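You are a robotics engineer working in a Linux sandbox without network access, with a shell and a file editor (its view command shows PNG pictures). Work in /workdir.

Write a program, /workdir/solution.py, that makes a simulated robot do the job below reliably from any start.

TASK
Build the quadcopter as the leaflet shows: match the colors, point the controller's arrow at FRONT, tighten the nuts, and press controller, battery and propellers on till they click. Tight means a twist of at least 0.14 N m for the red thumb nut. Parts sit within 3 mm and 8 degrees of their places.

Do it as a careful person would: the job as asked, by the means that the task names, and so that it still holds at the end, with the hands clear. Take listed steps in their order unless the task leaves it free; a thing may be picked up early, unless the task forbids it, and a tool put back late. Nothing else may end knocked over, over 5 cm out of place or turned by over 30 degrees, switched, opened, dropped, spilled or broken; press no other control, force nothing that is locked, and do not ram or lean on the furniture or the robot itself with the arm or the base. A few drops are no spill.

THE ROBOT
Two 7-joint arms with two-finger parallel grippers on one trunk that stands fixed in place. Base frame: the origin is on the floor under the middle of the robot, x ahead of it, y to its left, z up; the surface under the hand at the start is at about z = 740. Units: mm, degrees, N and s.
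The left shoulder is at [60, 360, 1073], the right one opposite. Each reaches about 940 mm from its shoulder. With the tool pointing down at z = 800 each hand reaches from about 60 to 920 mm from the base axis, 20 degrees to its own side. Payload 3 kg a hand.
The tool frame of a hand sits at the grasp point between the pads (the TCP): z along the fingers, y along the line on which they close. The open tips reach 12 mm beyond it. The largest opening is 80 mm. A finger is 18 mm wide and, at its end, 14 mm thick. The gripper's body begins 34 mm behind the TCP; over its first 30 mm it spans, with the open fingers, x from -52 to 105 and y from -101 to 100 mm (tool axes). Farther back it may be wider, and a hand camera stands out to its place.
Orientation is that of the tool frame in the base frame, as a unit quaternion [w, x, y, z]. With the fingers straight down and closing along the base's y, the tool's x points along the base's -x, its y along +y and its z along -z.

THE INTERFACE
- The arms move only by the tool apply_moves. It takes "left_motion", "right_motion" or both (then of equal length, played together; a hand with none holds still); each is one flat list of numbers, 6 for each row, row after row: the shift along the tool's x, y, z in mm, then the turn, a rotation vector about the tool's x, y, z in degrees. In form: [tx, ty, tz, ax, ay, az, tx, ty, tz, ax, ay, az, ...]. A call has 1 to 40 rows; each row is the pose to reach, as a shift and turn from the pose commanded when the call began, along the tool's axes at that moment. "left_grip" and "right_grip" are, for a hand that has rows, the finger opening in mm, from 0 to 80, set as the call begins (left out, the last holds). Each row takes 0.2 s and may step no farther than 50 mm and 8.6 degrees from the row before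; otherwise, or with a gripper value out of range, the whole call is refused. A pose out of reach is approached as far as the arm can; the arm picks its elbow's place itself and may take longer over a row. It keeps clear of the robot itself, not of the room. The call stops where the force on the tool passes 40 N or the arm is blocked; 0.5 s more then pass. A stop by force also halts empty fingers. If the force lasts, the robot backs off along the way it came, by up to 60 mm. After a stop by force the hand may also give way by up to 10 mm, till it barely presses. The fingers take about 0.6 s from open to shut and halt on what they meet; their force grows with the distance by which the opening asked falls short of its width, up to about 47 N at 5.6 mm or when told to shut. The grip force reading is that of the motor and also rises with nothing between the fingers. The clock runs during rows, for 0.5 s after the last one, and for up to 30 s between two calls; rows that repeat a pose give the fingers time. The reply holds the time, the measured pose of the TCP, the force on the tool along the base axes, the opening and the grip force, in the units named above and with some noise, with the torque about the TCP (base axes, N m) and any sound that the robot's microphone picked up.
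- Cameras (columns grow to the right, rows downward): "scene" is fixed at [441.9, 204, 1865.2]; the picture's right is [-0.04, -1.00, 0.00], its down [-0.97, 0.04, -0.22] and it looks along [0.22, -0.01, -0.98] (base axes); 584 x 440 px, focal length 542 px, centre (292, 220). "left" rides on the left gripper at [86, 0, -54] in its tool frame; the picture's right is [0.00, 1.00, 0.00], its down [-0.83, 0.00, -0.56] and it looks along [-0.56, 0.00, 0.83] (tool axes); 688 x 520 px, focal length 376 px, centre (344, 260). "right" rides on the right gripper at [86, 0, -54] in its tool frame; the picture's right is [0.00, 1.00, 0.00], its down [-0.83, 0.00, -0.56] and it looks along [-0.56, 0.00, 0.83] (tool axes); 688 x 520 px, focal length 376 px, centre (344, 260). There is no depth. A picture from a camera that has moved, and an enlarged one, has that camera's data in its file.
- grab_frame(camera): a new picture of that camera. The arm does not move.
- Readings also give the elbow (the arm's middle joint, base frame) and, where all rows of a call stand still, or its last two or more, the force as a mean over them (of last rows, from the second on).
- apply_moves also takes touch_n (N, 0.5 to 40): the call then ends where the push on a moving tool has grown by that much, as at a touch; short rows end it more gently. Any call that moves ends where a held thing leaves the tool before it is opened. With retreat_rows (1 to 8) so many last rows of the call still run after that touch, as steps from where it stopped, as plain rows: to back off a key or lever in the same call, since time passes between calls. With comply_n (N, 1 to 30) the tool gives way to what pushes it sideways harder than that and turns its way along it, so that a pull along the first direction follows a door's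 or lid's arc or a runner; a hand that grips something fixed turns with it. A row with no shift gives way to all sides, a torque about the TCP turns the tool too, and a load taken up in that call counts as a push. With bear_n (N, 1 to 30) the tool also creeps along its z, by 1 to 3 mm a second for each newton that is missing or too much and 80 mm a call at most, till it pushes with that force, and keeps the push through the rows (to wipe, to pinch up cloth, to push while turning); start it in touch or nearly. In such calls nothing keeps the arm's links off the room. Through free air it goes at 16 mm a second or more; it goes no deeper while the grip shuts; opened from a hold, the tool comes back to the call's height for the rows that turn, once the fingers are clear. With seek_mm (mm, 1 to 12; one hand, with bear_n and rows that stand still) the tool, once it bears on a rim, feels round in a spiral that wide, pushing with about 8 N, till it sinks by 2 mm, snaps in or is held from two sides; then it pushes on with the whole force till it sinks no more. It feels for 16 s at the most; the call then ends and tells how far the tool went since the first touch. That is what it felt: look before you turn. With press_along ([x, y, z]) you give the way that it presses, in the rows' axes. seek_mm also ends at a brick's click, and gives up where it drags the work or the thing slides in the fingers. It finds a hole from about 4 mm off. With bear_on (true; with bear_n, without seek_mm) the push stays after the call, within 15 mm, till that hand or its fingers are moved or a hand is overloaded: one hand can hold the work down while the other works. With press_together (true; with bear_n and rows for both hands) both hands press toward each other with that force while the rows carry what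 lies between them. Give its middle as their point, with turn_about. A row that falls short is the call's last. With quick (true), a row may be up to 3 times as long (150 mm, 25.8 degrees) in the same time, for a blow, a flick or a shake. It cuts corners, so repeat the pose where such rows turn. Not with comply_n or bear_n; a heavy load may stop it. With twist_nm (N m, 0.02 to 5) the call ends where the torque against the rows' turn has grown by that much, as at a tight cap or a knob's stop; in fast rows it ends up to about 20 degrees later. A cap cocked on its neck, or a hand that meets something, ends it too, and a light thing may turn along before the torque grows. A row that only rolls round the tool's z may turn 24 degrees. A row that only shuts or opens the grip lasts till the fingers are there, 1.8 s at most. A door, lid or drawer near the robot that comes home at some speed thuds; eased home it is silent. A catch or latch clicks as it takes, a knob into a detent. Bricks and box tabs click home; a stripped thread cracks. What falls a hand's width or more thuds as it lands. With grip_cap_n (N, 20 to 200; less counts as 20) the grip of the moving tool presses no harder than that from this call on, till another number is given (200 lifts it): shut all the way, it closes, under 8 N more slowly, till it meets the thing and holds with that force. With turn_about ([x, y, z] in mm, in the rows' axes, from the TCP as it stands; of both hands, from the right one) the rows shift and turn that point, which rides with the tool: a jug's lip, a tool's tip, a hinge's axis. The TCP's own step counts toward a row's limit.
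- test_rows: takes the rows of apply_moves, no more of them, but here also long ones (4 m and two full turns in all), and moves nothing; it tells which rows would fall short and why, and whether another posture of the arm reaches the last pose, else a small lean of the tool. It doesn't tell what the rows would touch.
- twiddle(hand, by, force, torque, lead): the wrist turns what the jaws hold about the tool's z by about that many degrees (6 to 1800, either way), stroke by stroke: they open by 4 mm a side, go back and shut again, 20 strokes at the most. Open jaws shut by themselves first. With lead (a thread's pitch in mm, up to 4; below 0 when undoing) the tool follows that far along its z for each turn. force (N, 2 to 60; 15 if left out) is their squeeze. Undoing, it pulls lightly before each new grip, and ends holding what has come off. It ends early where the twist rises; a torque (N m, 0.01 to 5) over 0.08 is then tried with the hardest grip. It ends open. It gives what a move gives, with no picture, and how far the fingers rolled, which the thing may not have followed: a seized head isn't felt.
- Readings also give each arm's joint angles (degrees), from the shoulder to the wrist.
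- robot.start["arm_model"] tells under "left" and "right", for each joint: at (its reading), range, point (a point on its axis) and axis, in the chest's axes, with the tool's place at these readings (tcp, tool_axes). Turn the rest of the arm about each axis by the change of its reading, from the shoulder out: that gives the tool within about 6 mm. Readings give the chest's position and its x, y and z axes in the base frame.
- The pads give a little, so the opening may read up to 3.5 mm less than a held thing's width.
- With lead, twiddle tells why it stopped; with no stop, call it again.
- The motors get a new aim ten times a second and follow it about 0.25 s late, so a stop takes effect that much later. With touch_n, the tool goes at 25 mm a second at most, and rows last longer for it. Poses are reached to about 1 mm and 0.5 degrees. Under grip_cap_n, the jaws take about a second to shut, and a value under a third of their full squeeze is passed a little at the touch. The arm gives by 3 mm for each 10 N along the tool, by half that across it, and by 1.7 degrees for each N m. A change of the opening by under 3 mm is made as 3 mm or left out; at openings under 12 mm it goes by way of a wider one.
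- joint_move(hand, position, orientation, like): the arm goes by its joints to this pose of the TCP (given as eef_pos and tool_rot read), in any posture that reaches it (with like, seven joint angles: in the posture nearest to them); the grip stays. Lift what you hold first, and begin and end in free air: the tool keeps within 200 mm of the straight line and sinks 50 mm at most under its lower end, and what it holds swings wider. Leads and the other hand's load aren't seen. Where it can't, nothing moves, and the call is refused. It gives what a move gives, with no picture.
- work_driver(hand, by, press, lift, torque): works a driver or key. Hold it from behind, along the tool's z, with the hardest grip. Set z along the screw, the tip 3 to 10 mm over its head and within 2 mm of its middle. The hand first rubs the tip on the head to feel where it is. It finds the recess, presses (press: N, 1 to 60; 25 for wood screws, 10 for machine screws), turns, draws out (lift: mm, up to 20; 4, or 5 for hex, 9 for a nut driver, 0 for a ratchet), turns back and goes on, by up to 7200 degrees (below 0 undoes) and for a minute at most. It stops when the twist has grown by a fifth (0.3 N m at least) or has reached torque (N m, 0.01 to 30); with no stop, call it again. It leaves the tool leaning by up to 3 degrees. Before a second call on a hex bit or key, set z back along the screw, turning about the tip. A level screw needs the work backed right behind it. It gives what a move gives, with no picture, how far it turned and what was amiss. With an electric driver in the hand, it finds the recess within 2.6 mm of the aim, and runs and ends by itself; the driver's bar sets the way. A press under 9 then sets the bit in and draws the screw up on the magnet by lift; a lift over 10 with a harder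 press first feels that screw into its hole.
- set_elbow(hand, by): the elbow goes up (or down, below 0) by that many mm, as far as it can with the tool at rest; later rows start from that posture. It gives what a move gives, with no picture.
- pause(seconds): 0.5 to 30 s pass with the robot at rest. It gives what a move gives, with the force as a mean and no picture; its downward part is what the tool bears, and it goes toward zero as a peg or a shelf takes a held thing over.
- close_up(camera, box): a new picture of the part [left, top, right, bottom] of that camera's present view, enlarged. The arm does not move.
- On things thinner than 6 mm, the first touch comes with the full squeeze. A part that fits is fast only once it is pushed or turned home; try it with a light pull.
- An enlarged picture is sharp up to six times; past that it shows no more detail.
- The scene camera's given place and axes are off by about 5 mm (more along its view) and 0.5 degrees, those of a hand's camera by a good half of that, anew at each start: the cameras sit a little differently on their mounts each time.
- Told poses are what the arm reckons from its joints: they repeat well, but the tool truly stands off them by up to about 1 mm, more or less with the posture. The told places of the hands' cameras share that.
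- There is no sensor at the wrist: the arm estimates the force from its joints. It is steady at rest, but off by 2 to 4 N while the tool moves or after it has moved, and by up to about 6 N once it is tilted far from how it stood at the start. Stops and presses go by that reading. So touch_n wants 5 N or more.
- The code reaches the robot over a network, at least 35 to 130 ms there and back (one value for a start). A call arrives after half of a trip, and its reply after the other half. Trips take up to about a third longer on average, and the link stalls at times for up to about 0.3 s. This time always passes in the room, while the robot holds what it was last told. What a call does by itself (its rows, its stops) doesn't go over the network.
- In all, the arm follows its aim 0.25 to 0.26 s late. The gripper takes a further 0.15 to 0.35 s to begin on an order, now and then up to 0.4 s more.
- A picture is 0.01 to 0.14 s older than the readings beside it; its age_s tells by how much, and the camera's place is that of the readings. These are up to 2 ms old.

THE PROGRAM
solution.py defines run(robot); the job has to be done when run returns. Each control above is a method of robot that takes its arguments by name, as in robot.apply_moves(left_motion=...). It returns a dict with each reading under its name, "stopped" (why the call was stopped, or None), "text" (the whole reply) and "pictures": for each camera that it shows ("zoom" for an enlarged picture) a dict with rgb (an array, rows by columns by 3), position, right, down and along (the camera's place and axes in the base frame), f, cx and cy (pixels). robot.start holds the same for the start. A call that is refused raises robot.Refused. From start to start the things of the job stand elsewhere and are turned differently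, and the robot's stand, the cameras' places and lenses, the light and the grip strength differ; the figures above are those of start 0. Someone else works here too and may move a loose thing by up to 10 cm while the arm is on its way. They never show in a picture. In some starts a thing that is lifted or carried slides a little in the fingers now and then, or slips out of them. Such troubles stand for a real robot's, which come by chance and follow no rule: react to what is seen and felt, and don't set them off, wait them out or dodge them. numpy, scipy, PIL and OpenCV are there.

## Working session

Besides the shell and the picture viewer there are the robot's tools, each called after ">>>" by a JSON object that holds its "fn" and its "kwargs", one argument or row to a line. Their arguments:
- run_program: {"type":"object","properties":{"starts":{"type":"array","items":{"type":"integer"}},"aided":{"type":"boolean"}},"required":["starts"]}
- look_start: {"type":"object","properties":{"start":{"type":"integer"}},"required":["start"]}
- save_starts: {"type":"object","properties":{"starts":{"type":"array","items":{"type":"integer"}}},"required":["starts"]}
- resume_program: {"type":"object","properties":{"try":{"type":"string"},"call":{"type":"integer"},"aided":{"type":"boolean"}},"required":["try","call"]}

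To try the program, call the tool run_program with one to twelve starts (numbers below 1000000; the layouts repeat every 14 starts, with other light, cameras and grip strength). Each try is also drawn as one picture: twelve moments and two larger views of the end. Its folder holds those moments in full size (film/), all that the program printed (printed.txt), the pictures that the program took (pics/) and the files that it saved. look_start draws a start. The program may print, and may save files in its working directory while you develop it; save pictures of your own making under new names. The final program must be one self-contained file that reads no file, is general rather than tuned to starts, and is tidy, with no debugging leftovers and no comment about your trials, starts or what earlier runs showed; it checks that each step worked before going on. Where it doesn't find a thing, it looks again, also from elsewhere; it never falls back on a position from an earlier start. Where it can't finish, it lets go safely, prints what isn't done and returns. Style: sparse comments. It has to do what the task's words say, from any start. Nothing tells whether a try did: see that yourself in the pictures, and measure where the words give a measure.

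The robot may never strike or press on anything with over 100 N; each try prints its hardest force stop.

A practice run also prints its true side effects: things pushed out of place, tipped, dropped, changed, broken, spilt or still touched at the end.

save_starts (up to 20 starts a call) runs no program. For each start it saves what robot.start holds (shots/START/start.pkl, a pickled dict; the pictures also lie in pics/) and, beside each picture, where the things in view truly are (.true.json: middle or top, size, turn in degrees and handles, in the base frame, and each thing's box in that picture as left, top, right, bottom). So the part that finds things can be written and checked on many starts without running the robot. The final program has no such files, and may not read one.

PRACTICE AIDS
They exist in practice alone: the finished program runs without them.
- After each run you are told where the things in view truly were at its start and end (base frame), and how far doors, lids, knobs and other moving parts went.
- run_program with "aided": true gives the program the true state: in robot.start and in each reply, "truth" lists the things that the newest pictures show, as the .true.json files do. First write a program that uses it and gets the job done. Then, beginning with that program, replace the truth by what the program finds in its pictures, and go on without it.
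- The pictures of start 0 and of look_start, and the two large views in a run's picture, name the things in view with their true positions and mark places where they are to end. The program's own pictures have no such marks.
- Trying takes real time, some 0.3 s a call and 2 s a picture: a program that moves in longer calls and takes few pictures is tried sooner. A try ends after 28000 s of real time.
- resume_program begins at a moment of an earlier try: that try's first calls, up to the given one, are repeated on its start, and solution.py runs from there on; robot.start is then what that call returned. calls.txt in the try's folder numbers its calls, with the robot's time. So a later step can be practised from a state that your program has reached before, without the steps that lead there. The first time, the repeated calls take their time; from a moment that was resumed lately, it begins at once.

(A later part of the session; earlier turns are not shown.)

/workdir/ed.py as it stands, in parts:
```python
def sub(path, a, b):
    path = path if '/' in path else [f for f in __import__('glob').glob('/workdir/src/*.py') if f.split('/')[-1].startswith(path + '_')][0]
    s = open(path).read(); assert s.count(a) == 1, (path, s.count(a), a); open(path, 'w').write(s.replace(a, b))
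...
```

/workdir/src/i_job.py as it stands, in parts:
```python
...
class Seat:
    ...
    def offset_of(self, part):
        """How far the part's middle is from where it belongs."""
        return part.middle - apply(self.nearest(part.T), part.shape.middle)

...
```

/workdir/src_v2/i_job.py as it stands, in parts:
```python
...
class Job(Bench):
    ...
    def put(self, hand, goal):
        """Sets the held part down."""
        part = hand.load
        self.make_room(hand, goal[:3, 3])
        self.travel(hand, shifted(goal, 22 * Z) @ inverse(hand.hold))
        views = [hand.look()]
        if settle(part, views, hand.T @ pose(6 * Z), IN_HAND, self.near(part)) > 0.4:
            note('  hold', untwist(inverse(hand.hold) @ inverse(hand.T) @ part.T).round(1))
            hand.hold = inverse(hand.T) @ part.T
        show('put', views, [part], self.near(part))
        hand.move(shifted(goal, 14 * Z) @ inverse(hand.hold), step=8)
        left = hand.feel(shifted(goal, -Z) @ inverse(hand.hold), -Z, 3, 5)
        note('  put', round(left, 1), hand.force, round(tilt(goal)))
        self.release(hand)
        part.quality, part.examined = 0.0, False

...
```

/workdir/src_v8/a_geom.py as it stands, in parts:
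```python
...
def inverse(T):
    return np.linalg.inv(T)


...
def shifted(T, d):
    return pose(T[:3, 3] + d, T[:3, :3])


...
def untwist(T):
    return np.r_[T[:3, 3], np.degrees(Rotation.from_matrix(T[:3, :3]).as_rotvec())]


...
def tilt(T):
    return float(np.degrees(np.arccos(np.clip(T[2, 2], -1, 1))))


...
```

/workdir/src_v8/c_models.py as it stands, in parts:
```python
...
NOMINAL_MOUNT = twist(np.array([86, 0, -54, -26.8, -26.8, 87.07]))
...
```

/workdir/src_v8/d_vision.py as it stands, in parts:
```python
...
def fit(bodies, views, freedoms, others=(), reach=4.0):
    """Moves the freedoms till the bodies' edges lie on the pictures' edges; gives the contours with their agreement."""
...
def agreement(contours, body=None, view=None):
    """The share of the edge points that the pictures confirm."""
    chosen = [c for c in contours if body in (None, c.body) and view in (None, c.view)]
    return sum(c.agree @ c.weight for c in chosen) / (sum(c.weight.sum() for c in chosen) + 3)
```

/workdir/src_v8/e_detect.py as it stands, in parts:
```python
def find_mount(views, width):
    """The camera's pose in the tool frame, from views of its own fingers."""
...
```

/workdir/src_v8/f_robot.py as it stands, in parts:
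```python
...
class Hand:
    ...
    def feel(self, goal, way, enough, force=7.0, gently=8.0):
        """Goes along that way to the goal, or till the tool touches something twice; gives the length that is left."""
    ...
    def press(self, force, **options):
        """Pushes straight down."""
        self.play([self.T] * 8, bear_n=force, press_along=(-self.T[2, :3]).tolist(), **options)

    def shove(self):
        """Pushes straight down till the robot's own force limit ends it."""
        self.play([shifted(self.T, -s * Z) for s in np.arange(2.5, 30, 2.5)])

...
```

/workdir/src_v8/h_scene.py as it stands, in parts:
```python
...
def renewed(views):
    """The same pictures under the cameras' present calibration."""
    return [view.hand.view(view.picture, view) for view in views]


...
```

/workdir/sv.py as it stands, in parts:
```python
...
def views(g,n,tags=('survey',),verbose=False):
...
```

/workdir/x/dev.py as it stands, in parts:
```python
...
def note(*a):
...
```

```bash
cd /workdir && cat src/i_job.py | sed -n 1,420p
```

```text
HOVER = 55.0
THREAD = 2130  # degrees that a nut runs freely
TIGHT = 0.17  # N m, with some to spare
PUSH_FITS = [CONTROLLER, BATTERY, *PROPELLERS.values()]
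# Heights over its seat at which a part enters its guide, and up to which it may rest there before it is made fast.
HEIGHTS = {**dict.fromkeys(ARMS.values(), (41, 0)), CONTROLLER: (7, 2.6), SPACER: (33, 0), DECK: (13, 0), NUT: (10, 6),
           BATTERY: (7.5, 4), **dict.fromkeys(PROPELLERS.values(), (9, 2))}


class Seat:
    """Where a kind of part belongs on the part in another seat."""

    def __init__(self, kind, under, offset, part=None):
        self.kind, self.under, self.offset, self.part = kind, under, offset, part
        self.done, self.turned = False, 0

    @property
    def T(self):
        return self.under.part.T @ self.offset

    def nearest(self, T):
        """The part's pose in the seat that is turned least from T."""
        if self.kind.period < 90:
            return self.T @ flat(yaw=heading((inverse(self.T) @ T)[:, 0]))
        return min(HANDLING[self.kind].alike(self.T), key=lambda S: angle(S, T))

    def offset_of(self, part):
        """How far the part's middle is from where it belongs."""
        return part.middle - apply(self.nearest(part.T), part.shape.middle)

    def resting(self, part):
        """The pose in which the part is left in the seat; a nut stays on the start of the thread."""
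        return shifted(self.nearest(part.T), HEIGHTS[NUT][1] * (self.kind is NUT) * Z)

    def holds(self, part, rise):
        """Whether the part is seen to sit in the seat, about that much too high."""
        near = np.linalg.norm(self.offset_of(part) - rise * Z) < 2.5 and angle(self.nearest(part.T), part.T) < 6
        return near and part.quality > 0.35


def leaflet(plate):
    """The seats, step by step."""
    base = Seat(PLATE, None, None, plate)
    colours = [plate.shape.patches[a // 90 % 2] for a in CORNERS]
    arms = [Seat(ARMS[c], base, arm_seat(a)) for a, c in zip(CORNERS, colours)]
    return [arms, [Seat(CONTROLLER, base, flat(z=32))], [Seat(SPACER, base, flat(*around(POST, a), 32)) for a in CORNERS],
            [Seat(DECK, base, flat(z=52))], [Seat(NUT, base, flat(*around(POST, a), 55)) for a in CORNERS],
            [Seat(BATTERY, base, flat(z=56.5))], [Seat(PROPELLERS[c], arm, flat(z=50)) for arm, c in zip(arms, colours)]]


class Job(Bench):
    def __init__(self, robot):
        super().__init__(robot)
        self.steps, self.shunned, self.stale, self.stuck, self.plate_moves, self.detours = [], [], True, False, 0, 0

    def hover(self, plan):
        grasp = plan.start @ plan.grip
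        plan.hand.plan = plan
        self.make_room(plan.hand, grasp[:3, 3])
        plan.way = way_out(grasp, plan.width, plan.part, self.relief(plan.part))
        self.travel(plan.hand, shifted(grasp, HOVER * plan.way), 80, [grasp])

    def grasp(self, plan):
        hand, grasp = plan.hand, plan.part.T @ plan.grip
        hand.move(shifted(grasp, (HOVER - 10) * plan.way), grip=plan.width + 2 * SLACK, step=8)
        if hand.feel(grasp, -plan.way, 2.5) > 2.5:
            raise Trouble(f"the fingers met something on their way to the {plan.part.kind.name}")
        hand.grip(0)
        note('  grip', hand.width, plan.width, untwist(inverse(grasp) @ hand.T).round(1))
        if not -4.5 < hand.width - plan.width < 2 + 3 * (plan.part in self.built):
            raise Trouble(f"the {plan.part.kind.name} is not in the fingers as it should be")

    def relocate(self, part, views):
        """Finds a loose part again in near views, also if it has been moved."""
        if refine(part, views, self.near(part), self.table) < SURE[part.kind is SPACER]:
            known = [body for body in self.frame + self.loose if body is not part]
            for body in Finder(views, self.table, known).find(part.kind, 1):
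                if body.quality > part.quality + 0.1:
                    part.T, part.shape, part.quality, part.examined = body.T, body.shape, body.quality, False
        if part.kind is CONTROLLER:
            part.T = best_turn(part, views, self.near(part), self.table).T
        show('pick', views, [part], self.near(part))
        if part.quality < LIKELY[part.kind is SPACER] - 0.05:
            raise Trouble(f"the {part.kind.name} is not where it was")

    def pick(self, plan, seats=()):
        """Takes the part up, unless it lies otherwise than the plan has it; from one of the seats it is drawn straight."""
        hand, part = plan.hand, plan.part
        self.hover(plan)
        part.T = plan.start
        self.relocate(part, [hand.look()])
        if part.kind.period < 90:
            part.T = part.T @ flat(yaw=heading((inverse(part.T) @ plan.start)[:, 0]))
        note('  pick', part.kind.name, round(part.quality, 2), untwist(inverse(plan.start) @ part.T).round(1))
        if distance(part.T @ plan.grip, plan.start @ plan.grip) > 5 or angle(part.T, plan.start) > 8:
            return False
        self.grasp(plan)
        slip = untwist(inverse(hand.T) @ part.T @ plan.grip) * [1, 0, 1, 0, 1, 0]  # the pads square the rest
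        hand.load, hand.hold = part, twist(slip) @ inverse(plan.grip)
        lift = 22 * rising(hand.T)
        for seat in seats:
            if seat.kind is part.kind and np.hypot(*seat.offset_of(part)[:2]) < 4 and angle(seat.nearest(part.T), part.T) < 15:
                hand.move(shifted(seat.nearest(part.T), (seat.offset_of(part)[2] + 4) * Z) @ inverse(hand.hold), step=8)
                lift = (HEIGHTS[part.kind][0] + 9) * Z
        hand.move(shifted(hand.T, lift), step=8)
        self.check_hold(hand)
        return True

    def release(self, hand, part=None):
        part, hand.load = hand.load or part, None
        way = way_out(hand.T, round(hand.width), part, self.relief(part)) if part else rising(hand.T)
        hand.grip(hand.width + 2 * SLACK + 1)
        hand.back_off(HOVER * way)

    def put(self, hand, goal):
        """Sets the held part down."""
        part = hand.load
        self.make_room(hand, goal[:3, 3])
        self.bring(hand, goal, 22)
        if self.holds(hand):
            hand.move(shifted(goal, 14 * Z) @ inverse(hand.hold), step=10)
        tool = goal @ inverse(hand.hold)
        left = hand.feel(shifted(tool, -Z), -Z, 3, 5)
        note('  put', round(left, 1), hand.force, round(tilt(goal)))
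        self.release(hand)
        part.quality, part.examined = 0.0, False

    def pair(self, hand, seat):
        """Views of a seat from the working hand and from the watching one."""
        return [hand.look(), hand.other.look(0.6 * seat.T[:3, 3] + 0.4 * self.plate.T[:3, 3] + 35 * Z, 160)]

    def sight(self, hand, views):
        """Finds the frame, and how the part sits in the fingers."""
        part = hand.load
        if self.register(views, part, hand.T @ pose(6 * Z), IN_HAND) < 0.35:
            raise Trouble(f"the {part.kind.name} has shifted in the fingers")
        note('  hold', untwist(inverse(hand.hold) @ inverse(hand.T) @ part.T).round(1))
        hand.hold = inverse(hand.T) @ part.T

    def insert(self, hand, seat):
        part, (entry, rest) = hand.load, HEIGHTS[seat.kind]

        def aim(height):
            return shifted(seat.nearest(part.T), height * Z) @ inverse(hand.hold)

        if (hand.T - self.plate.T)[1, 3] * hand.side < -90:  # out of the way of the hand that is to watch
            self.bring(hand, hand.plan.goal, entry + 22)
        self.watch(hand.other)
        self.bring(hand, hand.plan.goal, entry + 22)
        self.sight(hand, [hand.look()])
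        for attempt in range(7):
            self.travel(hand, aim(entry + 9))
            self.sight(hand, self.pair(hand, seat))
            if distance(aim(entry + 9), hand.T) > 3.5 or angle(aim(0), hand.T) > 2.5:
                continue
            hand.heard = ""
            for height in (5.5, 2):
                hand.move(aim(entry + height))
            if hand.feel(aim(max(entry - 4, rest - 2.5)), -Z, 1.5, 6) < 3 and entry - 4 > rest:
                hand.feel(aim(rest - 2.5), -Z, 4)
            note('  in', untwist(inverse(seat.nearest(part.T)) @ part.T).round(2), hand.force)
            if seat.offset_of(part)[2] > rest + 1.6 and attempt > 1:
                hand.press(10, seek_mm=2.5)
                note('  seek', untwist(inverse(seat.nearest(part.T)) @ part.T).round(2), hand.force)
            if seat.offset_of(part)[2] < rest + 1.6:
                return
            hand.back_off((entry + 9 - seat.offset_of(part)[2]) * Z)
        raise Trouble(f"the {part.kind.name} does not go in")

    def click(self, hand, seat):
        """Presses the held part home; if the grip won't do, with the fingertips."""
        part = hand.load
        for force in (15, 30):
            if not hand.clicked:
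                hand.press(force)
                note('  press', force, seat.offset_of(part).round(2), hand.force, hand.heard)
        if not hand.clicked:
            hand.shove()
            note('  shove held', seat.offset_of(part).round(2), hand.force, hand.heard)
        self.release(hand)
        self.push_home(hand, seat)

    def push_home(self, hand, seat):
        for _ in range(2):
            if not hand.clicked:
                self.register([hand.look()])
                top = pose(seat.T[:3, 3] + (seat.kind.shape.corners[:, 2].max() + 12) * Z, hand.T[:3, :3])
                hand.move(shifted(top, 20 * Z), grip=0, step=8)
                hand.feel(top, -Z, 5)
                hand.shove()
                note('  shove', (hand.T - top)[:3, 3].round(1), hand.force, hand.heard)
                hand.back_off(HOVER * Z)
                hand.grip(60)

    def mount(self, hand, seat):
        part = hand.load
        self.insert(hand, seat)
        if part.kind in PUSH_FITS:
            self.click(hand, seat)
        else:
            self.release(hand)
        part.T = seat.resting(part)
        part.quality = self.register(self.pair(hand, seat), part, pose(part.middle), [1, 1, 1.5, 1, 1, 1.5])
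        note('  check', round(part.quality, 2), seat.offset_of(part).round(1), round(angle(seat.nearest(part.T), part.T), 1))
        if not (hand.clicked if part.kind in PUSH_FITS else seat.holds(part, HEIGHTS[NUT][1] * (part.kind is NUT))):
            raise Trouble(f"the {part.kind.name} is not seated")
        self.count_in(seat, part)

    def count_in(self, seat, part):
        self.loose.remove(part)
        self.built.append(part)
        part.T = seat.resting(part)
        seat.part, seat.done = part, part.kind is not NUT

    def check_seats(self):
        """A part that slipped out may have dropped into its seat; if it sits well there, it stays."""
        seats = [seat for seat in self.due() if seat.part is None]
        if seats:
            views = self.close_views(self.plate.middle + 20 * Z)
            self.register(views)
        for seat in seats:
            rise = HEIGHTS[seat.kind][1]
            guess = Body(seat.kind.shape, shifted(seat.T, rise * Z), seat.kind)
            known = [body for body in self.loose if body.kind is seat.kind and np.linalg.norm(body.middle - guess.middle) < 15]
            others = [body for body in self.near(guess) if body not in known]
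            part = max(known + [guess], key=lambda body: refine(body, views, others, self.table, 4))
            part = best_turn(part, views, others, self.table)
            note('seat', seat.kind.name, len(known), round(part.quality, 2), untwist(inverse(seat.nearest(part.T)) @ part.T).round(1))
            show('seat', views, [part], others)
            if seat.holds(part, rise) and (known or self.lacking(seat.kind) or part.quality > 0.5):
                self.loose = [body for body in self.loose if body not in known] + [part]
                if seat.kind not in PUSH_FITS or self.clicks_in(seat):
                    self.count_in(seat, part)

    def clicks_in(self, seat):
        hand = self.hands[int(seat.T[1, 3] < 0)]
        start, stroke = spinning(hand, seat.T)
        top = start @ flat(yaw=stroke / 2)
        self.make_room(hand, top[:3, 3])
        self.travel(hand, shifted(top, HOVER * Z), 60, [top])
        hand.heard = ""
        self.push_home(hand, seat)
        return hand.clicked

    def is_clear(self, seat, part):
        """Whether no other loose part lies where this one is to go."""
        return self.relief(part, *self.frame).gaps(seat.T[None], seat.kind.shape.cloud, 2)[0][0] > -1.5

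    def choose(self, parts, seats):
        """The best plan for one of the parts: straight to a seat, by way of stops, or with no room to spare."""
        plans = []
        for staged, bold, enough in [(False, False, 4), (True, self.detours > 4, 20), (True, True, 0)]:
            for part in parts:
                goals = [seat.T for seat in seats if seat.kind is part.kind and self.is_clear(seat, part)]
                if goals:
                    here, there = self.relief(part, bold=bold), self.relief(part)
                    plans.append(plan_carry(part, goals, self.hands, here, there, self.shunned, staged))
            if any(plan.cost < enough for plan in plans):
                break
        return min((plan for plan in plans if np.isfinite(plan.cost)), key=lambda plan: plan.cost, default=None)

    def clearing(self, parts, seats):
        """A plan to take away a loose part that lies close to these parts or seats."""
        ghosts = [Body(seat.kind.shape, seat.T) for seat in self.steps[0] + seats]
        wanted = np.concatenate([body.cloud[::9] for body in parts + ghosts[4:]])
        gaps = {body: np.linalg.norm(wanted[:, None] - body.cloud[::9], axis=2).min() for body in self.loose if body not in parts}
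        for body, bold in itertools.product(sorted(gaps, key=gaps.get), (False, True)):
            if gaps[body] < 30:
                here, there = self.relief(body, bold=bold), self.relief(extra=ghosts)
                plan = plan_carry(body, [], self.hands, here, there, self.shunned)
                if np.isfinite(plan.cost):
                    return plan

    def carry(self, seats):
        """Brings one part to an empty seat, or to where it can be taken better."""
        parts = [part for part in self.loose if any(seat.kind is part.kind for seat in seats)]
        if not parts:
            raise Trouble(f"no {seats[0].kind.name} was found")
        unsure = [part for part in parts if not part.examined]
        doubtful = [part for part in unsure if part.quality < SURE[part.kind is SPACER] or tilt(part.T) > 60]
        plan = None if doubtful else self.choose(parts, seats)
        if unsure and not plan:
            part = (doubtful + unsure)[0]
            return self.examine(part.kind, part.middle, part)
        plan = plan or self.clearing(parts, seats)
        if not plan:
            if self.slide(parts[0]):
                return
            raise Trouble(f"no way was found to take the {parts[0].kind.name}")
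        note('plan', plan.part.kind.name, plan.hand.name, round(plan.cost, 1), plan.final, plan.part.middle.round(), round(tilt(plan.start)), plan.width, 'tilts', round(180 - tilt(plan.start @ plan.grip)), round(180 - tilt(plan.goal @ plan.grip)))
        if not self.pick(plan, seats):
            return
        if plan.final:
            self.mount(plan.hand, min(seats, key=lambda seat: distance(seat.T, plan.goal)))
            self.detours = 0
        else:
            self.put(plan.hand, plan.goal)
            self.detours += 1
            self.shunned += [plan] * (self.detours > 3)

    def move_plate(self):
        """Takes the plate to a better place to build, if there is one and nothing lies on it."""
        if any((np.abs(apply(inverse(self.plate.T), body.cloud) - 45 * Z) < (44, 44, 22)).all(1).any() for body in self.loose):
            return False
        arms = [body for body in self.loose if body.kind in ARMS.values()]
        places, cost = building_sites(self.plate, self.hands, self.relief(self.plate), self.relief(self.plate, *arms))
        cost[0] += 99 * (tilt(self.plate.T) > 3)
        note('site', cost[0].round(1), cost.min().round(1), places[cost.argmin()][:2, 3])
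        if cost[0] <= cost.min() + 0.5 + 3 * self.plate_moves or self.plate_moves > 2:
            return False
        goals = [places[cost.argmin()] @ flat(yaw=a) for a in range(0, 360, 90)]
        relief = self.relief(self.plate)
        plan = plan_carry(self.plate, goals, self.hands, relief, relief, self.shunned, False)
        if np.isfinite(plan.cost) and self.pick(plan):
            self.put(plan.hand, plan.goal)
            self.plate_moves += 1
        return np.isfinite(plan.cost)

    def slide(self, part=None):
        """Slides the frame off a loose part, or else off its own place, if that gives room there."""
        reliefs = {body: self.relief(body) for body in self.built if body.kind in ARMS.values()}
        plan, path = plan_slide(self.frame, (part or self.plate).middle, self.hands, reliefs, self.relief(part, *self.frame))
        if plan is None or self.plate_moves > 6:
            return False
        note('slide', plan.hand.name, plan.width, round(plan.cost, 1), self.plate.middle.round(), untwist(inverse(plan.start) @ plan.goal).round(), (plan.goal - plan.start)[:3, 3].round())
        self.plate_moves, self.stale = self.plate_moves + 1, True
        self.take_hold(plan)
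        plan.hand.follow(path @ inverse(plan.start @ plan.grip) @ plan.hand.T)
        for body in self.frame:
            body.T = plan.goal @ inverse(plan.start) @ body.T
        self.release(plan.hand, plan.part)
        return True

    def shift_frame(self):
        """Slides the frame if a missing part may lie under it, or if a motor's foot has come off the table."""
        stuck, self.stuck = self.stuck, False
        feet = np.array([body.T[:3, 3] for body in self.built if body.kind in ARMS.values()])
        return (stuck or self.table.depth(feet).min() < 3) and self.slide()

    def take_hold(self, plan):
        """Grips the frame by an arm."""
        self.park(plan.hand.other)
        self.hover(plan)
        self.register([plan.hand.look()])
        self.grasp(plan)

    def screw(self, hand, seat):
        """Runs a nut down in long strokes, then turns it in short ones till it is tight or the pads keep slipping."""
        start, stroke = spinning(hand, seat.T)
        self.travel(hand, shifted(start, HOVER * Z), 80, [start @ flat(yaw=a) for a in np.linspace(0, stroke, 6)])
        nut = seat.part
        if self.register([hand.look()], nut, nut.T, [0.3, 0.3, 2.5, 1, 1, 0]) < 0.3:
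            self.built.remove(nut)
            seat.part, seat.turned = None, 0
            raise Trouble("a nut is not on its post")
        start = pose(seat.T[:3, 3] + 24 * Z, start[:3, :3])
        idle = hand.twist()
        hand.move(shifted(start, 30 * Z), grip=32)
        if hand.feel(start, -Z, 2.5) > 2.5:
            raise Trouble("the fingers met something on their way to a nut")
        twists = [0.0]
        for _ in range(26):
            ahead = min(stroke, THREAD - seat.turned)
            seat.turned += max(ahead, 0)
            if ahead > 0:
                hand.roll(ahead, 0, 11.9)
            else:
                hand.grip(0)
                ahead = 64
                twists.append(hand.twist() - idle)
            note('  turn', seat.turned, stroke, round(idle, 2), np.round(twists[1:], 2), hand.width, hand.force, hand.other.force)
            if hand.width < 10:
                raise Trouble("a nut is not in the fingers as it should be")
            nut.T = shifted(seat.nearest(nut.T), max(THREAD - seat.turned, 0) / 360 * Z)
            if twists[-1] > TIGHT and twists[-2] > TIGHT / 2 or min(twists[-5:]) > TIGHT / 2:
                seat.done = True
                return self.release(hand)
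            hand.roll(-ahead, 34, 23.9, 8)  # over the bay's walls
            start = shifted(start, self.drift(hand, nut))
            hand.move(start)
        raise Trouble("a nut has not come tight")

    def drift(self, hand, nut):
        """Looks how far the frame has given way under the fingers, going by a nut between them."""
        before, views = nut.T, [hand.look()]
        quality = settle(nut, views, nut.T, [1.5, 1.5, 0.3, 0.1, 0.1, 0], self.near(nut))
        way, nut.T = (nut.T - before)[:3, 3] * [1, 1, 0], before
        note('  drift', round(quality, 2), way.round(1), (way @ hand.T[:3, :3]).round(1))
        show('drift', views, [nut], self.near(nut))
        way *= quality > 0.4 and np.linalg.norm(way) > 1.5
        for body in self.frame:
            body.T = shifted(body.T, way)
        return way

    def tighten(self, seats):
        """Tightens nuts while the other hand holds the frame by a motor."""
        arms = [seat.part for seat in self.steps[0]]
        plan, free = plan_brace([seat.T for seat in seats], arms, self.hands, [self.relief(arm) for arm in arms])
        if plan is None:
            raise Trouble("no way was found to hold the frame")
        note('brace', plan.hand.name, round(plan.cost, 1), free, (plan.start @ plan.grip)[:3, 2:].T.round(2))
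        self.take_hold(plan)
        self.bracing = plan.hand
        for seat in itertools.compress(seats, free):
            self.screw(plan.hand.other, seat)
            note('CHECK', self)
        self.park(plan.hand.other)
        self.bracing = None
        self.release(plan.hand, plan.part)

    def due(self):
        """The seats of the step in hand."""
        return next(seats for seats in self.steps if not all(seat.done for seat in seats))

    def advance(self):
        """Does the next thing that the leaflet asks for."""
        if self.stale:
            self.survey()
            if self.built:
                self.check_seats()
```

```bash
cd /workdir && sed -n 420,500p src/i_job.py; sed -n 125,145p src/h_scene.py; sed -n 55,80p src/f_robot.py; grep -n "def find_mount" -A28 src/*.py | tail -32
```

```text
                self.check_seats()
            self.stale = False
        elif self.plate is None:
            raise Trouble("the belly plate was not found")
        elif not self.built and not self.plate.examined:
            self.examine(PLATE, self.plate.middle, self.plate)
        elif not (self.shift_frame() if self.built else self.move_plate()):
            self.steps = self.steps if self.built else leaflet(self.plate)
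            empty = [seat for seat in self.due() if seat.part is None]
            if empty:
                self.carry(empty)
            else:
                self.tighten([seat for seat in self.due() if not seat.done])

    def refuge(self, hand):
        """Where to set the load down: where it came from or, if it hangs askew, on an open place."""
        start = hand.plan.start
        if not self.holds(hand):
            P = apply(start, hand.load.shape.corners)
            for spot in self.relief().spots(7):
                goal = shifted(start, spot - np.r_[P[:, :2].mean(0), P[:, 2].min()])
                if hand.margin(goal @ inverse(hand.hold)) > 0 and spot[1] * hand.side > -100:
                    return goal
        return start

    def let_go(self):
        """Sets down what the hands hold and lifts them clear."""
        for hand in sorted(self.hands, key=lambda hand: hand is self.bracing):
            try:
                hand.rest()
                if hand.load and hand.width < hand.plan.width - 5:
                    hand.load = None
                if hand.load:
                    self.put(hand, self.refuge(hand))
            except Trouble as trouble:
                print("Trouble:", trouble)
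            with contextlib.suppress(Trouble):
                if hand.load:
                    hand.feel(shifted(hand.T, -min(hand.T[2, 3] - self.table.z, 170) * Z), -Z, 0)
                if hand.load or hand.T[2, 3] < 900:
                    self.release(hand)
            hand.load = None
        self.bracing = None

    def undone(self):
        if not self.steps:
            return ["everything"]
        return [seat.kind.name for seats in self.steps for seat in seats if not seat.done]

    def build(self):
        troubles = 0
        for _ in range(200):
            left = self.undone()
            if not left or troubles > 7:
                break
            try:
                self.advance()
            except (Trouble, ValueError, IndexError) as trouble:  # a picture that makes no sense is trouble too
                print("Trouble:", trouble)
                note('TROUBLE', trouble, '' if isinstance(trouble, Trouble) else __import__('traceback').format_exc())
                self.shunned += [hand.plan for hand in self.hands if hand.plan]
                self.let_go()
                self.stale, self.stuck, troubles = True, troubles == 2, troubles + 1
            troubles *= len(self.undone()) == len(left)
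            for hand in self.hands:
                hand.plan = None
            note('CHECK', self)


def run(robot):
    job = Job(robot)
    try:
        job.build()
    finally:
        job.let_go()
        for hand in job.hands:
            with contextlib.suppress(Trouble):
                job.park(hand)
        print("Not done: " + ", ".join(job.undone()) if job.undone() else "The quadcopter is built.")
                wide.append(hand.look())
                close.append(hand.look((740, y, 750), 310))
            if self.table is None:
                h, w = hand.lens["rgb"].shape[:2]
                fingers[hand] = [hand.enlarge((x, h / 2, x + w / 2, h)) for x in (0, w / 2)]
        if self.table is None:
            self.calibrate(wide, fingers)
        return renewed(wide), renewed(close)

    def calibrate(self, wide, fingers):
        for hand in self.hands:
            hand.tint = find_tint([view for view in wide if view.hand is hand])
            hand.mount, quality = find_mount(renewed(fingers[hand]), hand.width)
            note('mount', hand.name, untwist(inverse(NOMINAL_MOUNT) @ hand.mount).round(1), round(quality, 2))
        self.table = Table(renewed(wide), 740.0)
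        self.table.calibrate(renewed(wide + self.first_views))

    def lacking(self, kind):
        return max(kind.count - sum(body.kind is kind for body in self.frame + self.loose), 0)

    def add(self, bodies):
    def __init__(self, name, robot):
        start = robot.start
        self.name, self.robot, self.side = name, robot, 1 if name == "left" else -1
        self.shoulder = np.add(start["chest position"], start["arm_model"][name]["point"][0])
        self.lens = start["pictures"][name]
        self.mount, self.tint = NOMINAL_MOUNT, np.ones(3)
        self.other, self.load, self.hold, self.plan, self.askew, self.heard = None, None, None, None, False, ""
        self.reply = start
        self.read(start)

    def read(self, reply):
        w, *xyz = reply[self.name + "_tool_rot"]
        self.T = pose(reply[self.name + "_eef_pos"], Rotation.from_quat([*xyz, w]).as_matrix())
        self.width, self.force = reply[self.name + "_width"], np.array(reply[self.name + "_force"])
        self.elbow, self.joints = np.array(reply[self.name + "_elbow"]), reply[self.name + "_joint angles"]
        if self.load:
            self.load.T = self.T @ self.hold

    def call(self, control, **arguments):
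        try:
            self.reply = getattr(self.robot, control)(**arguments)
        except self.robot.Refused as refusal:
            raise Refusal(f"{control} was refused: {refusal}") from refusal
        self.read(self.reply)
        self.other.read(self.reply)
        self.heard += str(self.reply.get("heard", ""))
src/e_detect.py:1:def find_mount(views, width):
src/e_detect.py-2-    """The camera's pose in the tool frame, from views of its own fingers."""
src/e_detect.py-3-    for view in views:
src/e_detect.py-4-        view.T, view.blockers = NOMINAL_MOUNT, []
src/e_detect.py-5-    fingers = Body(finger_lines(width), np.eye(4))
src/e_detect.py-6-    freedom = Freedom([3, 3, 6, 0.25, 0.25, 0.25], [(view, NOMINAL_MOUNT) for view in views])
src/e_detect.py-7-    for reach in (12, 3):
src/e_detect.py-8-        contours = fit([fingers], views, [freedom], reach=reach)
src/e_detect.py-9-    return views[0].T, agreement(contours)
src/e_detect.py-10-
src/e_detect.py-11-
src/e_detect.py-12-def find_tint(views):
src/e_detect.py-13-    """Gains that turn the commonest pale colour, the table's, into grey."""
src/e_detect.py-14-    rgb = np.concatenate([cv2.blur(view.rgb, (3, 3))[::3, ::3].reshape(-1, 3) for view in views])
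src/e_detect.py-15-    rgb = rgb[rgb.min(1) > 60]
src/e_detect.py-16-    chroma = np.log(rgb[:, 1:2] / rgb)
src/e_detect.py-17-    middle = np.zeros(3)
src/e_detect.py-18-    for radius in (0.3, 0.2, 0.1, 0.06, 0.04):
src/e_detect.py-19-        middle = np.median(chroma[np.abs(chroma - middle).max(1) < radius], axis=0)
src/e_detect.py-20-    return np.exp(middle)
src/e_detect.py-21-
src/e_detect.py-22-
src/e_detect.py-23-def loosen(body, shift, lean, yaw=None, rise=None):
src/e_detect.py-24-    """The freedom of a body about its middle, in base axes."""
src/e_detect.py-25-    return Freedom([shift, shift, shift if rise is None else rise, lean, lean, lean if yaw is None else yaw],
src/e_detect.py-26-                   [(body, pose(body.middle))])
src/e_detect.py-27-
src/e_detect.py-28-
src/e_detect.py-29-def nearest(views, P, count=3):
```

```bash
cd /workdir && grep -n "find_mount" *.py x/*.py | grep -v solution.py | head; grep -h "^.*mount" runs/032_*/dev.txt | head -8; awk 'length>120 {print FILENAME":"FNR": "length}' solution.py | wc -l; awk 'length>125 {print FNR": "$0}' solution.py
```

```text
sv.py:15:        mount,q=g['find_mount']([mk(l,np.eye(4),tint) for l in M if l['tag']=='fingers'],80.)
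[30 33s 35 c1] mount left [ 0.5  2.6  5.4 -0.1 -0.  -0. ] 0.91
[30 33s 35 c1] mount right [-0.7 -1.7 -2.2 -0.  -0.  -0.1] 0.88
[30 32s 35 c1] mount left [ 4.4  2.1 -1.8 -0.  -0.  -0.2] 0.9
[30 32s 36 c1] mount right [ 3.1 -0.5 -0.9  0.   0.  -0.1] 0.94
[30 32s 34 c1] mount left [-1.3  3.  -2.  -0.1 -0.1 -0.2] 0.92
[30 32s 34 c1] mount right [-1.2 -1.4 -7.2  0.  -0.1 -0.1] 0.94
[30 32s 36 c1] mount left [ 1.4 -0.5 -0.8 -0.   0.1  0.1] 0.89
[30 32s 36 c1] mount right [-1.  -0.4  2.5  0.  -0.  -0.1] 0.9
40
332:     """A sort of part: its telling colour, how many there are, its ways to rest besides upright and the turn that leaves it alike."""
790:             if self.taken[view][uv[:, 1], uv[:, 0]].mean() > 0.5 or sum(n for Q, n in tried if np.linalg.norm(P - Q) < 25) > 1:
795:                 best = max(bodies, key=lambda b: refine(b, views, self.near(b), self.table, 6 + 8 * (self.table.gap(b) > 20)))
815:         skins = [(apply(inverse(centre) @ b.T, b.shape.skin[0]), b.shape.skin[1] @ b.T[:3, :3].T, b.shape.skin[2]) for b in bodies]
821:             D = np.r_[best, best[self.rng.integers(len(best), size=n)] + spread * self.rng.uniform(-1, 1, (n, 3)) * [120, 120, 45]]
908:         labels, _ = ndimage.label(ndimage.binary_closing(ndimage.binary_opening(wood & top, np.ones((3, 3))), np.ones((9, 9))))
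934:             fit(self.boards, views, [level, *hands.values()] + [loosen(b, 2, 0.02, 0.5, 0.1) for b in self.boards], reach=reach)
1305: PALM_POINTS = np.r_[box_points(gripper_boxes(0)[6:-1], 17), box_points([gripper_boxes(0)[-1], (-60, 60, -60, 60, -290, -170)], 40)]
1365:             cost[:, i] += np.where(tight < least, np.inf, 0.5 * np.maximum(2 - tight, 0) + 0.8 * (loose < 0.9) + (tight < 0.9))
1402: PROPELLER_PINCHES = [((0, 0, 8), Y, 13.7, 7, 0, True), ((0, 0, 10.5), X, 13.7, 10, 0.5, False), ((0, 0, 16.2), X, 13.7, 7, 1.5, False),
1414:     Handling(NUT, [((0, 0, 15), Y, 21.5, 8, 0, True), ((0, 0, 11.5), Y, 21.5, 8, 2, False), ((0, 0, 10), Z, 19.8, 5, 1, False)],
1442:             apart = np.linalg.norm((starts @ G[:, None] - tried.start @ tried.grip)[..., :3, :] * [20, 20, 20, 1], axis=(2, 3))
1467:     far, depth = np.array([np.linalg.norm((feet - hand.shoulder)[..., :2], axis=2) for hand in hands]), table.depth(feet).min(1)
1505:                 total = (handling.rate([arm.T], hands, relief, usable) + handling.rate(poses[-1:], hands, bare, usable))[..., 0]
1538:                 total = cost[h, g] + crossing + max(45 - room[free].min(), 0) / 8 - 1.5 * free.sum() - ranges[h][free].min() / 100
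1539:                 best = min(best, (total, Plan(arm, arm.T, hands[h], G[g], width[g], arm.T, False, total), free), key=lambda b: b[0])
1589:             poses = [*sweep(hand.T, route[0], step=step / 1.5), *thinned(route, step), route[-1], *sweep(route[-1], goal, step=12)]
1733:             others += [Body(kind.shape, self.plate.T @ twist([x, y, 65, 1, 0, a]), kind) for x, y, a in grid(*[(-10, 0, 10)] * 3)]
1735:             found = [body for body in others if refine(body, views, self.near(body), self.table, 12) > SURE[kind is SPACER]] or found
1804:         results.append((agreement(fit([part], views, [Freedom(share * np.array(spread), [(part, pivot)])], others, reach)), part.T))
1909:             if seat.kind is part.kind and np.hypot(*seat.offset_of(part)[:2]) < 4 and angle(seat.nearest(part.T), part.T) < 15:
2023:             known = [body for body in self.loose if body.kind is seat.kind and np.linalg.norm(body.middle - guess.middle) < 15]
2063:         gaps = {body: np.linalg.norm(wanted[:, None] - body.cloud[::9], axis=2).min() for body in self.loose if body not in parts}
2099:         if any((np.abs(apply(inverse(self.plate.T), body.cloud) - 45 * Z) < (44, 44, 22)).all(1).any() for body in self.loose):
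```

```bash
cd /workdir && cp -r src src_v9 && python3 - <<'E'
from ed import sub
sub('h', '''            hand.mount, quality = find_mount(renewed(fingers[hand]), hand.width)
            note('mount', hand.name, untwist(inverse(NOMINAL_MOUNT) @ hand.mount).round(1), round(quality, 2))''',
'''            hand.mount = find_mount(renewed(fingers[hand]), hand.width)
            note('mount', hand.name, untwist(inverse(NOMINAL_MOUNT) @ hand.mount).round(1))''')
sub('e', '''        contours = fit([fingers], views, [freedom], reach=reach)
    return views[0].T, agreement(contours)''', '''        fit([fingers], views, [freedom], reach=reach)
    return views[0].T''')
sub('i', '''        tool = goal @ inverse(hand.hold)
        left = hand.feel(shifted(tool, -Z), -Z, 3, 5)
        note('  put', round(left, 1), hand.force, round(tilt(goal)))''', '''        hand.feel(shifted(goal, -Z) @ inverse(hand.hold), -Z, 3, 5)
        note('  put', (part.T - goal)[2, 3].round(1), hand.force, round(tilt(goal)))''')
sub('i', '''        part = hand.load
        for force in (15, 30):
            if not hand.clicked:
                hand.press(force)
                note('  press', force, seat.offset_of(part).round(2), hand.force, hand.heard)
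        if not hand.clicked:
            hand.shove()
            note('  shove held', seat.offset_of(part).round(2), hand.force, hand.heard)''', '''        for force in (15, 30):
            if not hand.clicked:
                hand.press(force)
                note('  press', force, seat.offset_of(hand.load).round(2), hand.force, hand.heard)
        if not hand.clicked:
            hand.shove()
            note('  shove held', seat.offset_of(hand.load).round(2), hand.force, hand.heard)''')
sub('f', '''        self.width, self.force = reply[self.name + "_width"], np.array(reply[self.name + "_force"])
''', '''        self.width = reply[self.name + "_width"]
''')
E
cat x/dev.py | head -40; sed -n 1,246p src/f_robot.py; grep -n "def shifted" -A5 src/a_geom.py
```

```text
import pickle, time, os, io
np.set_printoptions(suppress=True, linewidth=200)
LOG = open('dev.txt', 'w')
STATE = dict(calls=0, t=0, n=0, t0=time.time(), hard=0)

class Done(Exception): pass

class Counting:
    def __init__(self, robot): self.__dict__['r'] = robot
    def __getattr__(self, k):
        v = getattr(self.r, k)
        if k in ('start', 'Refused'): return v
        def f(**a):
            out = v(**a)
            STATE['calls'] += 1
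            STATE['t'] = out.get('time_s', STATE['t'])
            trace(k, a, out)
            return out
        return f

TRACE = open('trace.txt', 'w')
def trace(k, a, out):
    h = 'left' if 'left_motion' in a or a.get('hand') == 'left' else 'right'
    arg = {n: (f"{len(v)//6}rows" if n.endswith('motion') else v) for n, v in a.items()}
    line = f"{STATE['calls']} {STATE['t']:.1f} {k} {arg}"
    if h + '_eef_pos' in out and k != 'pause':
        w, *xyz = out[h + '_tool_rot']; lean, yaw = leaning(Rotation.from_quat([*xyz, w]).as_matrix())
        line += f" -> {out[h+'_eef_pos']} yaw {yaw:.1f} lean {np.degrees(lean[:2]).round(1)} w {out[h+'_width']} F {out[h+'_force']} q {np.round(out[h+'_joint angles']).astype(int).tolist()} {out['stopped'] or ''}"
    print(line, file=TRACE, flush=True)

class Pk(pickle.Pickler):
    def persistent_id(self, o):
        if isinstance(o, Counting): return ('robot', 0)
        if isinstance(o, Kind) and o in KINDS: return ('kind', KINDS.index(o))
        if isinstance(o, type) and globals().get(o.__name__) is o and o.__module__ == Kind.__module__: return ('class', o.__name__)
        if isinstance(o, Shape):
            for i, k in enumerate(KINDS):
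                if k.shape is o: return ('shape', i)
        if isinstance(o, dict) and 'text' in o: return ('reply', 0)

DOWN = np.diag([-1.0, 1, -1])


class Trouble(Exception):
    pass


class Refusal(Trouble):
    pass


def across(v, axis):
    return unit(v - (v * axis).sum(-1, keepdims=True) * axis)


def between(a, b):
    return np.degrees(np.arccos(np.clip((a * b).sum(-1), -1, 1)))


def rising(T):
    """The steepest way up along which a tool's pads slide without touching what is between them."""
    return across(Z, T[:3, 1])


def leaning(R):
    """Splits a tool's orientation into the lean of its fingers, as a rotation vector, and a yaw."""
    lean = unit(np.cross(-Z, R[:, 2])) * np.radians(between(-Z, R[:, 2]))
    return lean, heading(Rotation.from_rotvec(-lean).apply(-R[:, 0]))


def sweep(A, B, long_way=False, step=45.0):
    """Poses from A to B, each within a row's limits of the one before."""
    (lean0, yaw0), (lean1, yaw1) = leaning(A[:3, :3]), leaning(B[:3, :3])
    spin = wrap(yaw1 - yaw0)
    spin -= 360 * np.sign(spin) * long_way
    n = int(max(distance(A, B) / step, (abs(spin) + np.degrees(np.linalg.norm(lean1 - lean0))) / (step / 5.7))) + 1
    s = np.arange(1, n + 1)[:, None] / n
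    T = np.tile(np.eye(4), (n, 1, 1))
    T[:, :3, 3] = A[:3, 3] + s * (B[:3, 3] - A[:3, 3])
    T[:, :3, :3] = (Rotation.from_rotvec(lean0 + s * (lean1 - lean0))
                    * Rotation.from_rotvec(np.radians(yaw0 + s * spin) * Z)).as_matrix() @ DOWN
    return T


def thinned(poses, step):
    """As few of the poses after the first as keep each shift within the step and each turn within a row's limit."""
    kept = [poses[0]]
    for T, following in zip(poses[1:], poses[2:]):
        if distance(kept[-1], following) > step or angle(kept[-1], following) > 6.5:
            kept.append(T)
    return kept[1:] + [poses[-1]]


class Hand:
    def __init__(self, name, robot):
        start = robot.start
        self.name, self.robot, self.side = name, robot, 1 if name == "left" else -1
        self.shoulder = np.add(start["chest position"], start["arm_model"][name]["point"][0])
        self.lens = start["pictures"][name]
        self.mount, self.tint = NOMINAL_MOUNT, np.ones(3)
        self.other, self.load, self.hold, self.plan, self.askew, self.heard = None, None, None, None, False, ""
        self.reply = start
        self.read(start)

    def read(self, reply):
        w, *xyz = reply[self.name + "_tool_rot"]
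        self.T = pose(reply[self.name + "_eef_pos"], Rotation.from_quat([*xyz, w]).as_matrix())
        self.width = reply[self.name + "_width"]
        self.elbow, self.joints = np.array(reply[self.name + "_elbow"]), reply[self.name + "_joint angles"]
        if self.load:
            self.load.T = self.T @ self.hold

    def call(self, control, **arguments):
        try:
            self.reply = getattr(self.robot, control)(**arguments)
        except self.robot.Refused as refusal:
            raise Refusal(f"{control} was refused: {refusal}") from refusal
        self.read(self.reply)
        self.other.read(self.reply)
        self.heard += str(self.reply.get("heard", ""))
        note('SAID', self.reply)
        if self.load and "left the tool" in (self.reply["stopped"] or ""):
            lost, self.load = self.load, None
            raise Trouble(f"the {lost.kind.name} slipped out of the fingers")
        return self.reply

    @property
    def clicked(self):
        return "snap" in self.heard or "click" in self.heard

    def margin(self, T):
        """How far tool poses lie within the arm's reach with the elbow up, in mm or degrees; below 0 is outside."""
        z, flange = T[..., :3, 2], T[..., :3, 3] - 207 * T[..., :3, 2] - self.shoulder
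        out = across(flange - 300 * Z, z)
        for _ in range(4):
            wrist = flange - 88 * out
            span = np.linalg.norm(wrist, axis=-1, keepdims=True)
            line = wrist / span
            below = across(-Z, line)
            dip = np.arccos(np.clip((span ** 2 + 392.8 ** 2 - 326.6 ** 2) / (2 * span * 392.8), -1, 1)) + np.radians(12.1)
            forearm = line * np.cos(dip) + below * np.sin(dip)
            out = across(forearm, z)
        roll = between(unit(np.cross(forearm, z)), np.cross(line, below))
        x = T[..., :3, 0]
        spin = self.side * np.degrees(np.arctan2((np.cross(out, x) * z).sum(-1), -(out * x).sum(-1)))
        return np.min([703 - span[..., 0], span[..., 0] - 260, between(forearm, z) - 12, 125 - roll,
                       152 - np.abs(wrap(spin + 45))], axis=0)

    def rows(self, poses):
        rows = np.array([np.zeros(6)] + [untwist(inverse(self.T) @ T) for T in poses])
        for before, row in zip(rows, rows[1:]):
            if np.linalg.norm(row[3:] - before[3:]) > 180:
                row[3:] -= 360 * unit(row[3:])
        return {self.name + "_motion": rows[1:].ravel().tolist()}

    def play(self, poses, grip=None, **options):
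        if grip is not None:
            options[self.name + "_grip"] = float(np.clip(grip, 0, 80))
        return self.call("apply_moves", **self.rows(poses), **options)["stopped"]

    def follow(self, poses, grip=None):
        """Moves through free air."""
        poses = list(poses)
        while poses:
            n = next((i for i, T in enumerate(poses[:39]) if angle(self.T, T) > 170), min(len(poses), 39))
            goal = poses[n - 1]
            stopped = self.play(poses[:n] + [goal], grip)
            if distance(self.T, goal) > 1.5 or angle(self.T, goal) > 0.7:
                self.rest()
            if not stopped and 3 < distance(self.T, goal) < 15:  # a long way magnifies small errors in the aim
                stopped = self.play([goal] * 2)
            if stopped or distance(self.T, goal) > 4 or angle(self.T, goal) > 2.5:
                raise Trouble(f"the {self.name} hand was stopped: {stopped or 'it fell short'}")
            poses, grip = poses[n:], None

    def move(self, goal, grip=None, step=45.0):
        self.follow(sweep(self.T, goal, step=step), grip)

    def reaches(self, poses):
        """Whether the arm gets through these poses from its present posture."""
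        text = self.robot.test_rows(**self.rows(poses[::-1 - len(poses) // 40][::-1]))["text"]
        note('TEST', text)
        return "fall short" not in text

    def raise_elbow(self):
        """Brings the elbow back up if it has swung aside, where it would stay."""
        flange = self.T[:3, 3] - 207 * self.T[:3, 2]
        elbow = self.elbow - self.shoulder
        if abs(elbow @ unit(np.cross(Z, flange - self.shoulder))) > 55 and elbow[2] < 305:
            self.call("set_elbow", hand=self.name, by=250)

    def unwind(self, goal):
        """Lifts the tool high and brings the arm by its joints into an easy posture that faces the goal."""
        self.play(sweep(self.T, shifted(self.T, max(1020 - self.T[2, 3], 0) * Z), step=25))
        if abs(self.joints[0]) > 75:  # the shoulder turns back only while the upper arm stands upright
            P = self.shoulder + 540 * across(self.T[:3, 3] - self.shoulder, Z) - 50 * Z
            self.play(sweep(self.T, pose(P, turn(Z, leaning(self.T[:3, :3])[1]) @ DOWN)))
            self.call("set_elbow", hand=self.name, by=250)
        for share in (0.7, 0):
            base = share * -self.side * heading(goal[:3, 3] - self.shoulder)
            wrist = np.clip(wrap(base + self.side * leaning(goal[:3, :3])[1] + 45), -120, 120) - 45
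            P = self.shoulder + 560 * turn(Z, -self.side * base) @ X - 50 * Z
            x, y, z, w = Rotation.from_matrix(turn(Z, self.side * (wrist - base)) @ DOWN).as_quat().tolist()
            with contextlib.suppress(Refusal):
                self.call("joint_move", hand=self.name, position=P.tolist(), orientation=[w, x, y, z],
                          like=[float(base), 5, 0, 120, 0, 55, float(wrist)])
                note('   unwind', self.reply[self.name + '_joint angles'], self.T[:3, 3])
                break

    def feel(self, goal, way, enough, force=7.0, gently=8.0):
        """Goes along that way to the goal, or till the tool touches something twice; gives the length that is left."""
        left = (goal - self.T)[:3, 3] @ way
        for _ in range(5):
            marks = np.r_[np.arange(0, np.clip(left - 1, 1, gently), 1.6), np.arange(gently, left - 2, 5)][::-1]
            stopped = self.play([shifted(goal, -s * way) for s in marks], touch_n=force)
            before, left = left, (goal - self.T)[:3, 3] @ way
            if not stopped or left < enough or left > before - 0.7:
                break
        return left

    def back_off(self, way):
        """Draws back from a touch, after which the arm's aim may lie deeper than the tool."""
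        goal = shifted(self.T, way)
        self.play(sweep(self.T, goal, step=12))
        if distance(self.T, goal) > 0.3 * np.linalg.norm(way):
            self.move(goal, step=12)

    def press(self, force, **options):
        """Pushes straight down."""
        self.play([self.T] * 8, bear_n=force, press_along=(-self.T[2, :3]).tolist(), **options)

    def shove(self):
        """Pushes straight down till the robot's own force limit ends it."""
        self.play([shifted(self.T, -s * Z) for s in np.arange(2.5, 30, 2.5)])

    def roll(self, degrees, grip, step, lift=0.0):
        """Sets the fingers, then rises and rolls about the tool's z."""
        steps = np.linspace(0, degrees, int(abs(degrees) / step) + 2)
        stopped = self.play([self.T] + [shifted(self.T, lift * Z) @ flat(yaw=a) for a in steps], grip)
        if stopped:
            raise Trouble(f"the {self.name} hand was stopped: {stopped}")

    def twist(self, steps=8):
        """The mean torque against short rolls of 8 degrees."""
        readings = []
        for _ in range(steps):
            self.play([self.T @ flat(yaw=8)])
            readings.append(-self.T[:3, 2] @ self.reply[self.name + "_wrist_torque"])
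        note('   twist', np.round(readings, 2))
        return np.mean(readings[1:])

    def grip(self, width):
        self.play([self.T], width)

    def rest(self, seconds=0.5):
        self.call("pause", seconds=seconds)

    def look(self, target=None, span=0):
        """A view from the hand's camera; with a target, enlarged to about span mm from top to bottom."""
        size, share = np.array(self.lens["rgb"].shape[1::-1]), 1.0
        if target is not None:
            c = apply(inverse(self.T @ self.mount), target)
            share = max(span * self.lens["f"] / c[2] / size[1], 1 / 6)
        if share > 0.85:
            return self.view(self.robot.grab_frame(camera=self.name)["pictures"][self.name])
        half = size * share / 2
        middle = np.clip(c[:2] / c[2] * self.lens["f"] + [self.lens["cx"], self.lens["cy"]], half, size - half)
        return self.enlarge(np.r_[middle - half, middle + half])

    def enlarge(self, box):
        return self.view(self.robot.close_up(camera=self.name, box=[int(v) for v in box])["pictures"]["zoom"])

    def view(self, picture, taken=None):
        """Makes a view of a picture that was taken here, or with the same poses as another view."""
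        tool = taken.tool if taken else self.T
        blockers = taken.blockers if taken else [(gripper_shape(round(hand.width)), hand.T) for hand in (self, self.other)]
        view = View(picture, tool @ self.mount, self.tint, blockers)
        view.hand, view.tool, view.picture = self, tool, picture
        return view

    def viewpoints(self, eye, target):
        """Tool poses that put the camera at eye, looking at target, for all turns about the line of sight."""
        along = unit(np.subtract(target, eye))
        right = across(Y + 0.01 * X + 0.02 * Z, along)
        R = np.c_[right, np.cross(along, right), along]
        return np.array([pose(eye, R @ turn(Z, a)) @ inverse(self.mount) for a in range(0, 360, 15)])
43:def shifted(T, d):
44-    return pose(T[:3, 3] + d, T[:3, :3])
45-
46-
47-def twist(d):
48-    """Pose from a shift in mm and a rotation vector in degrees."""
```

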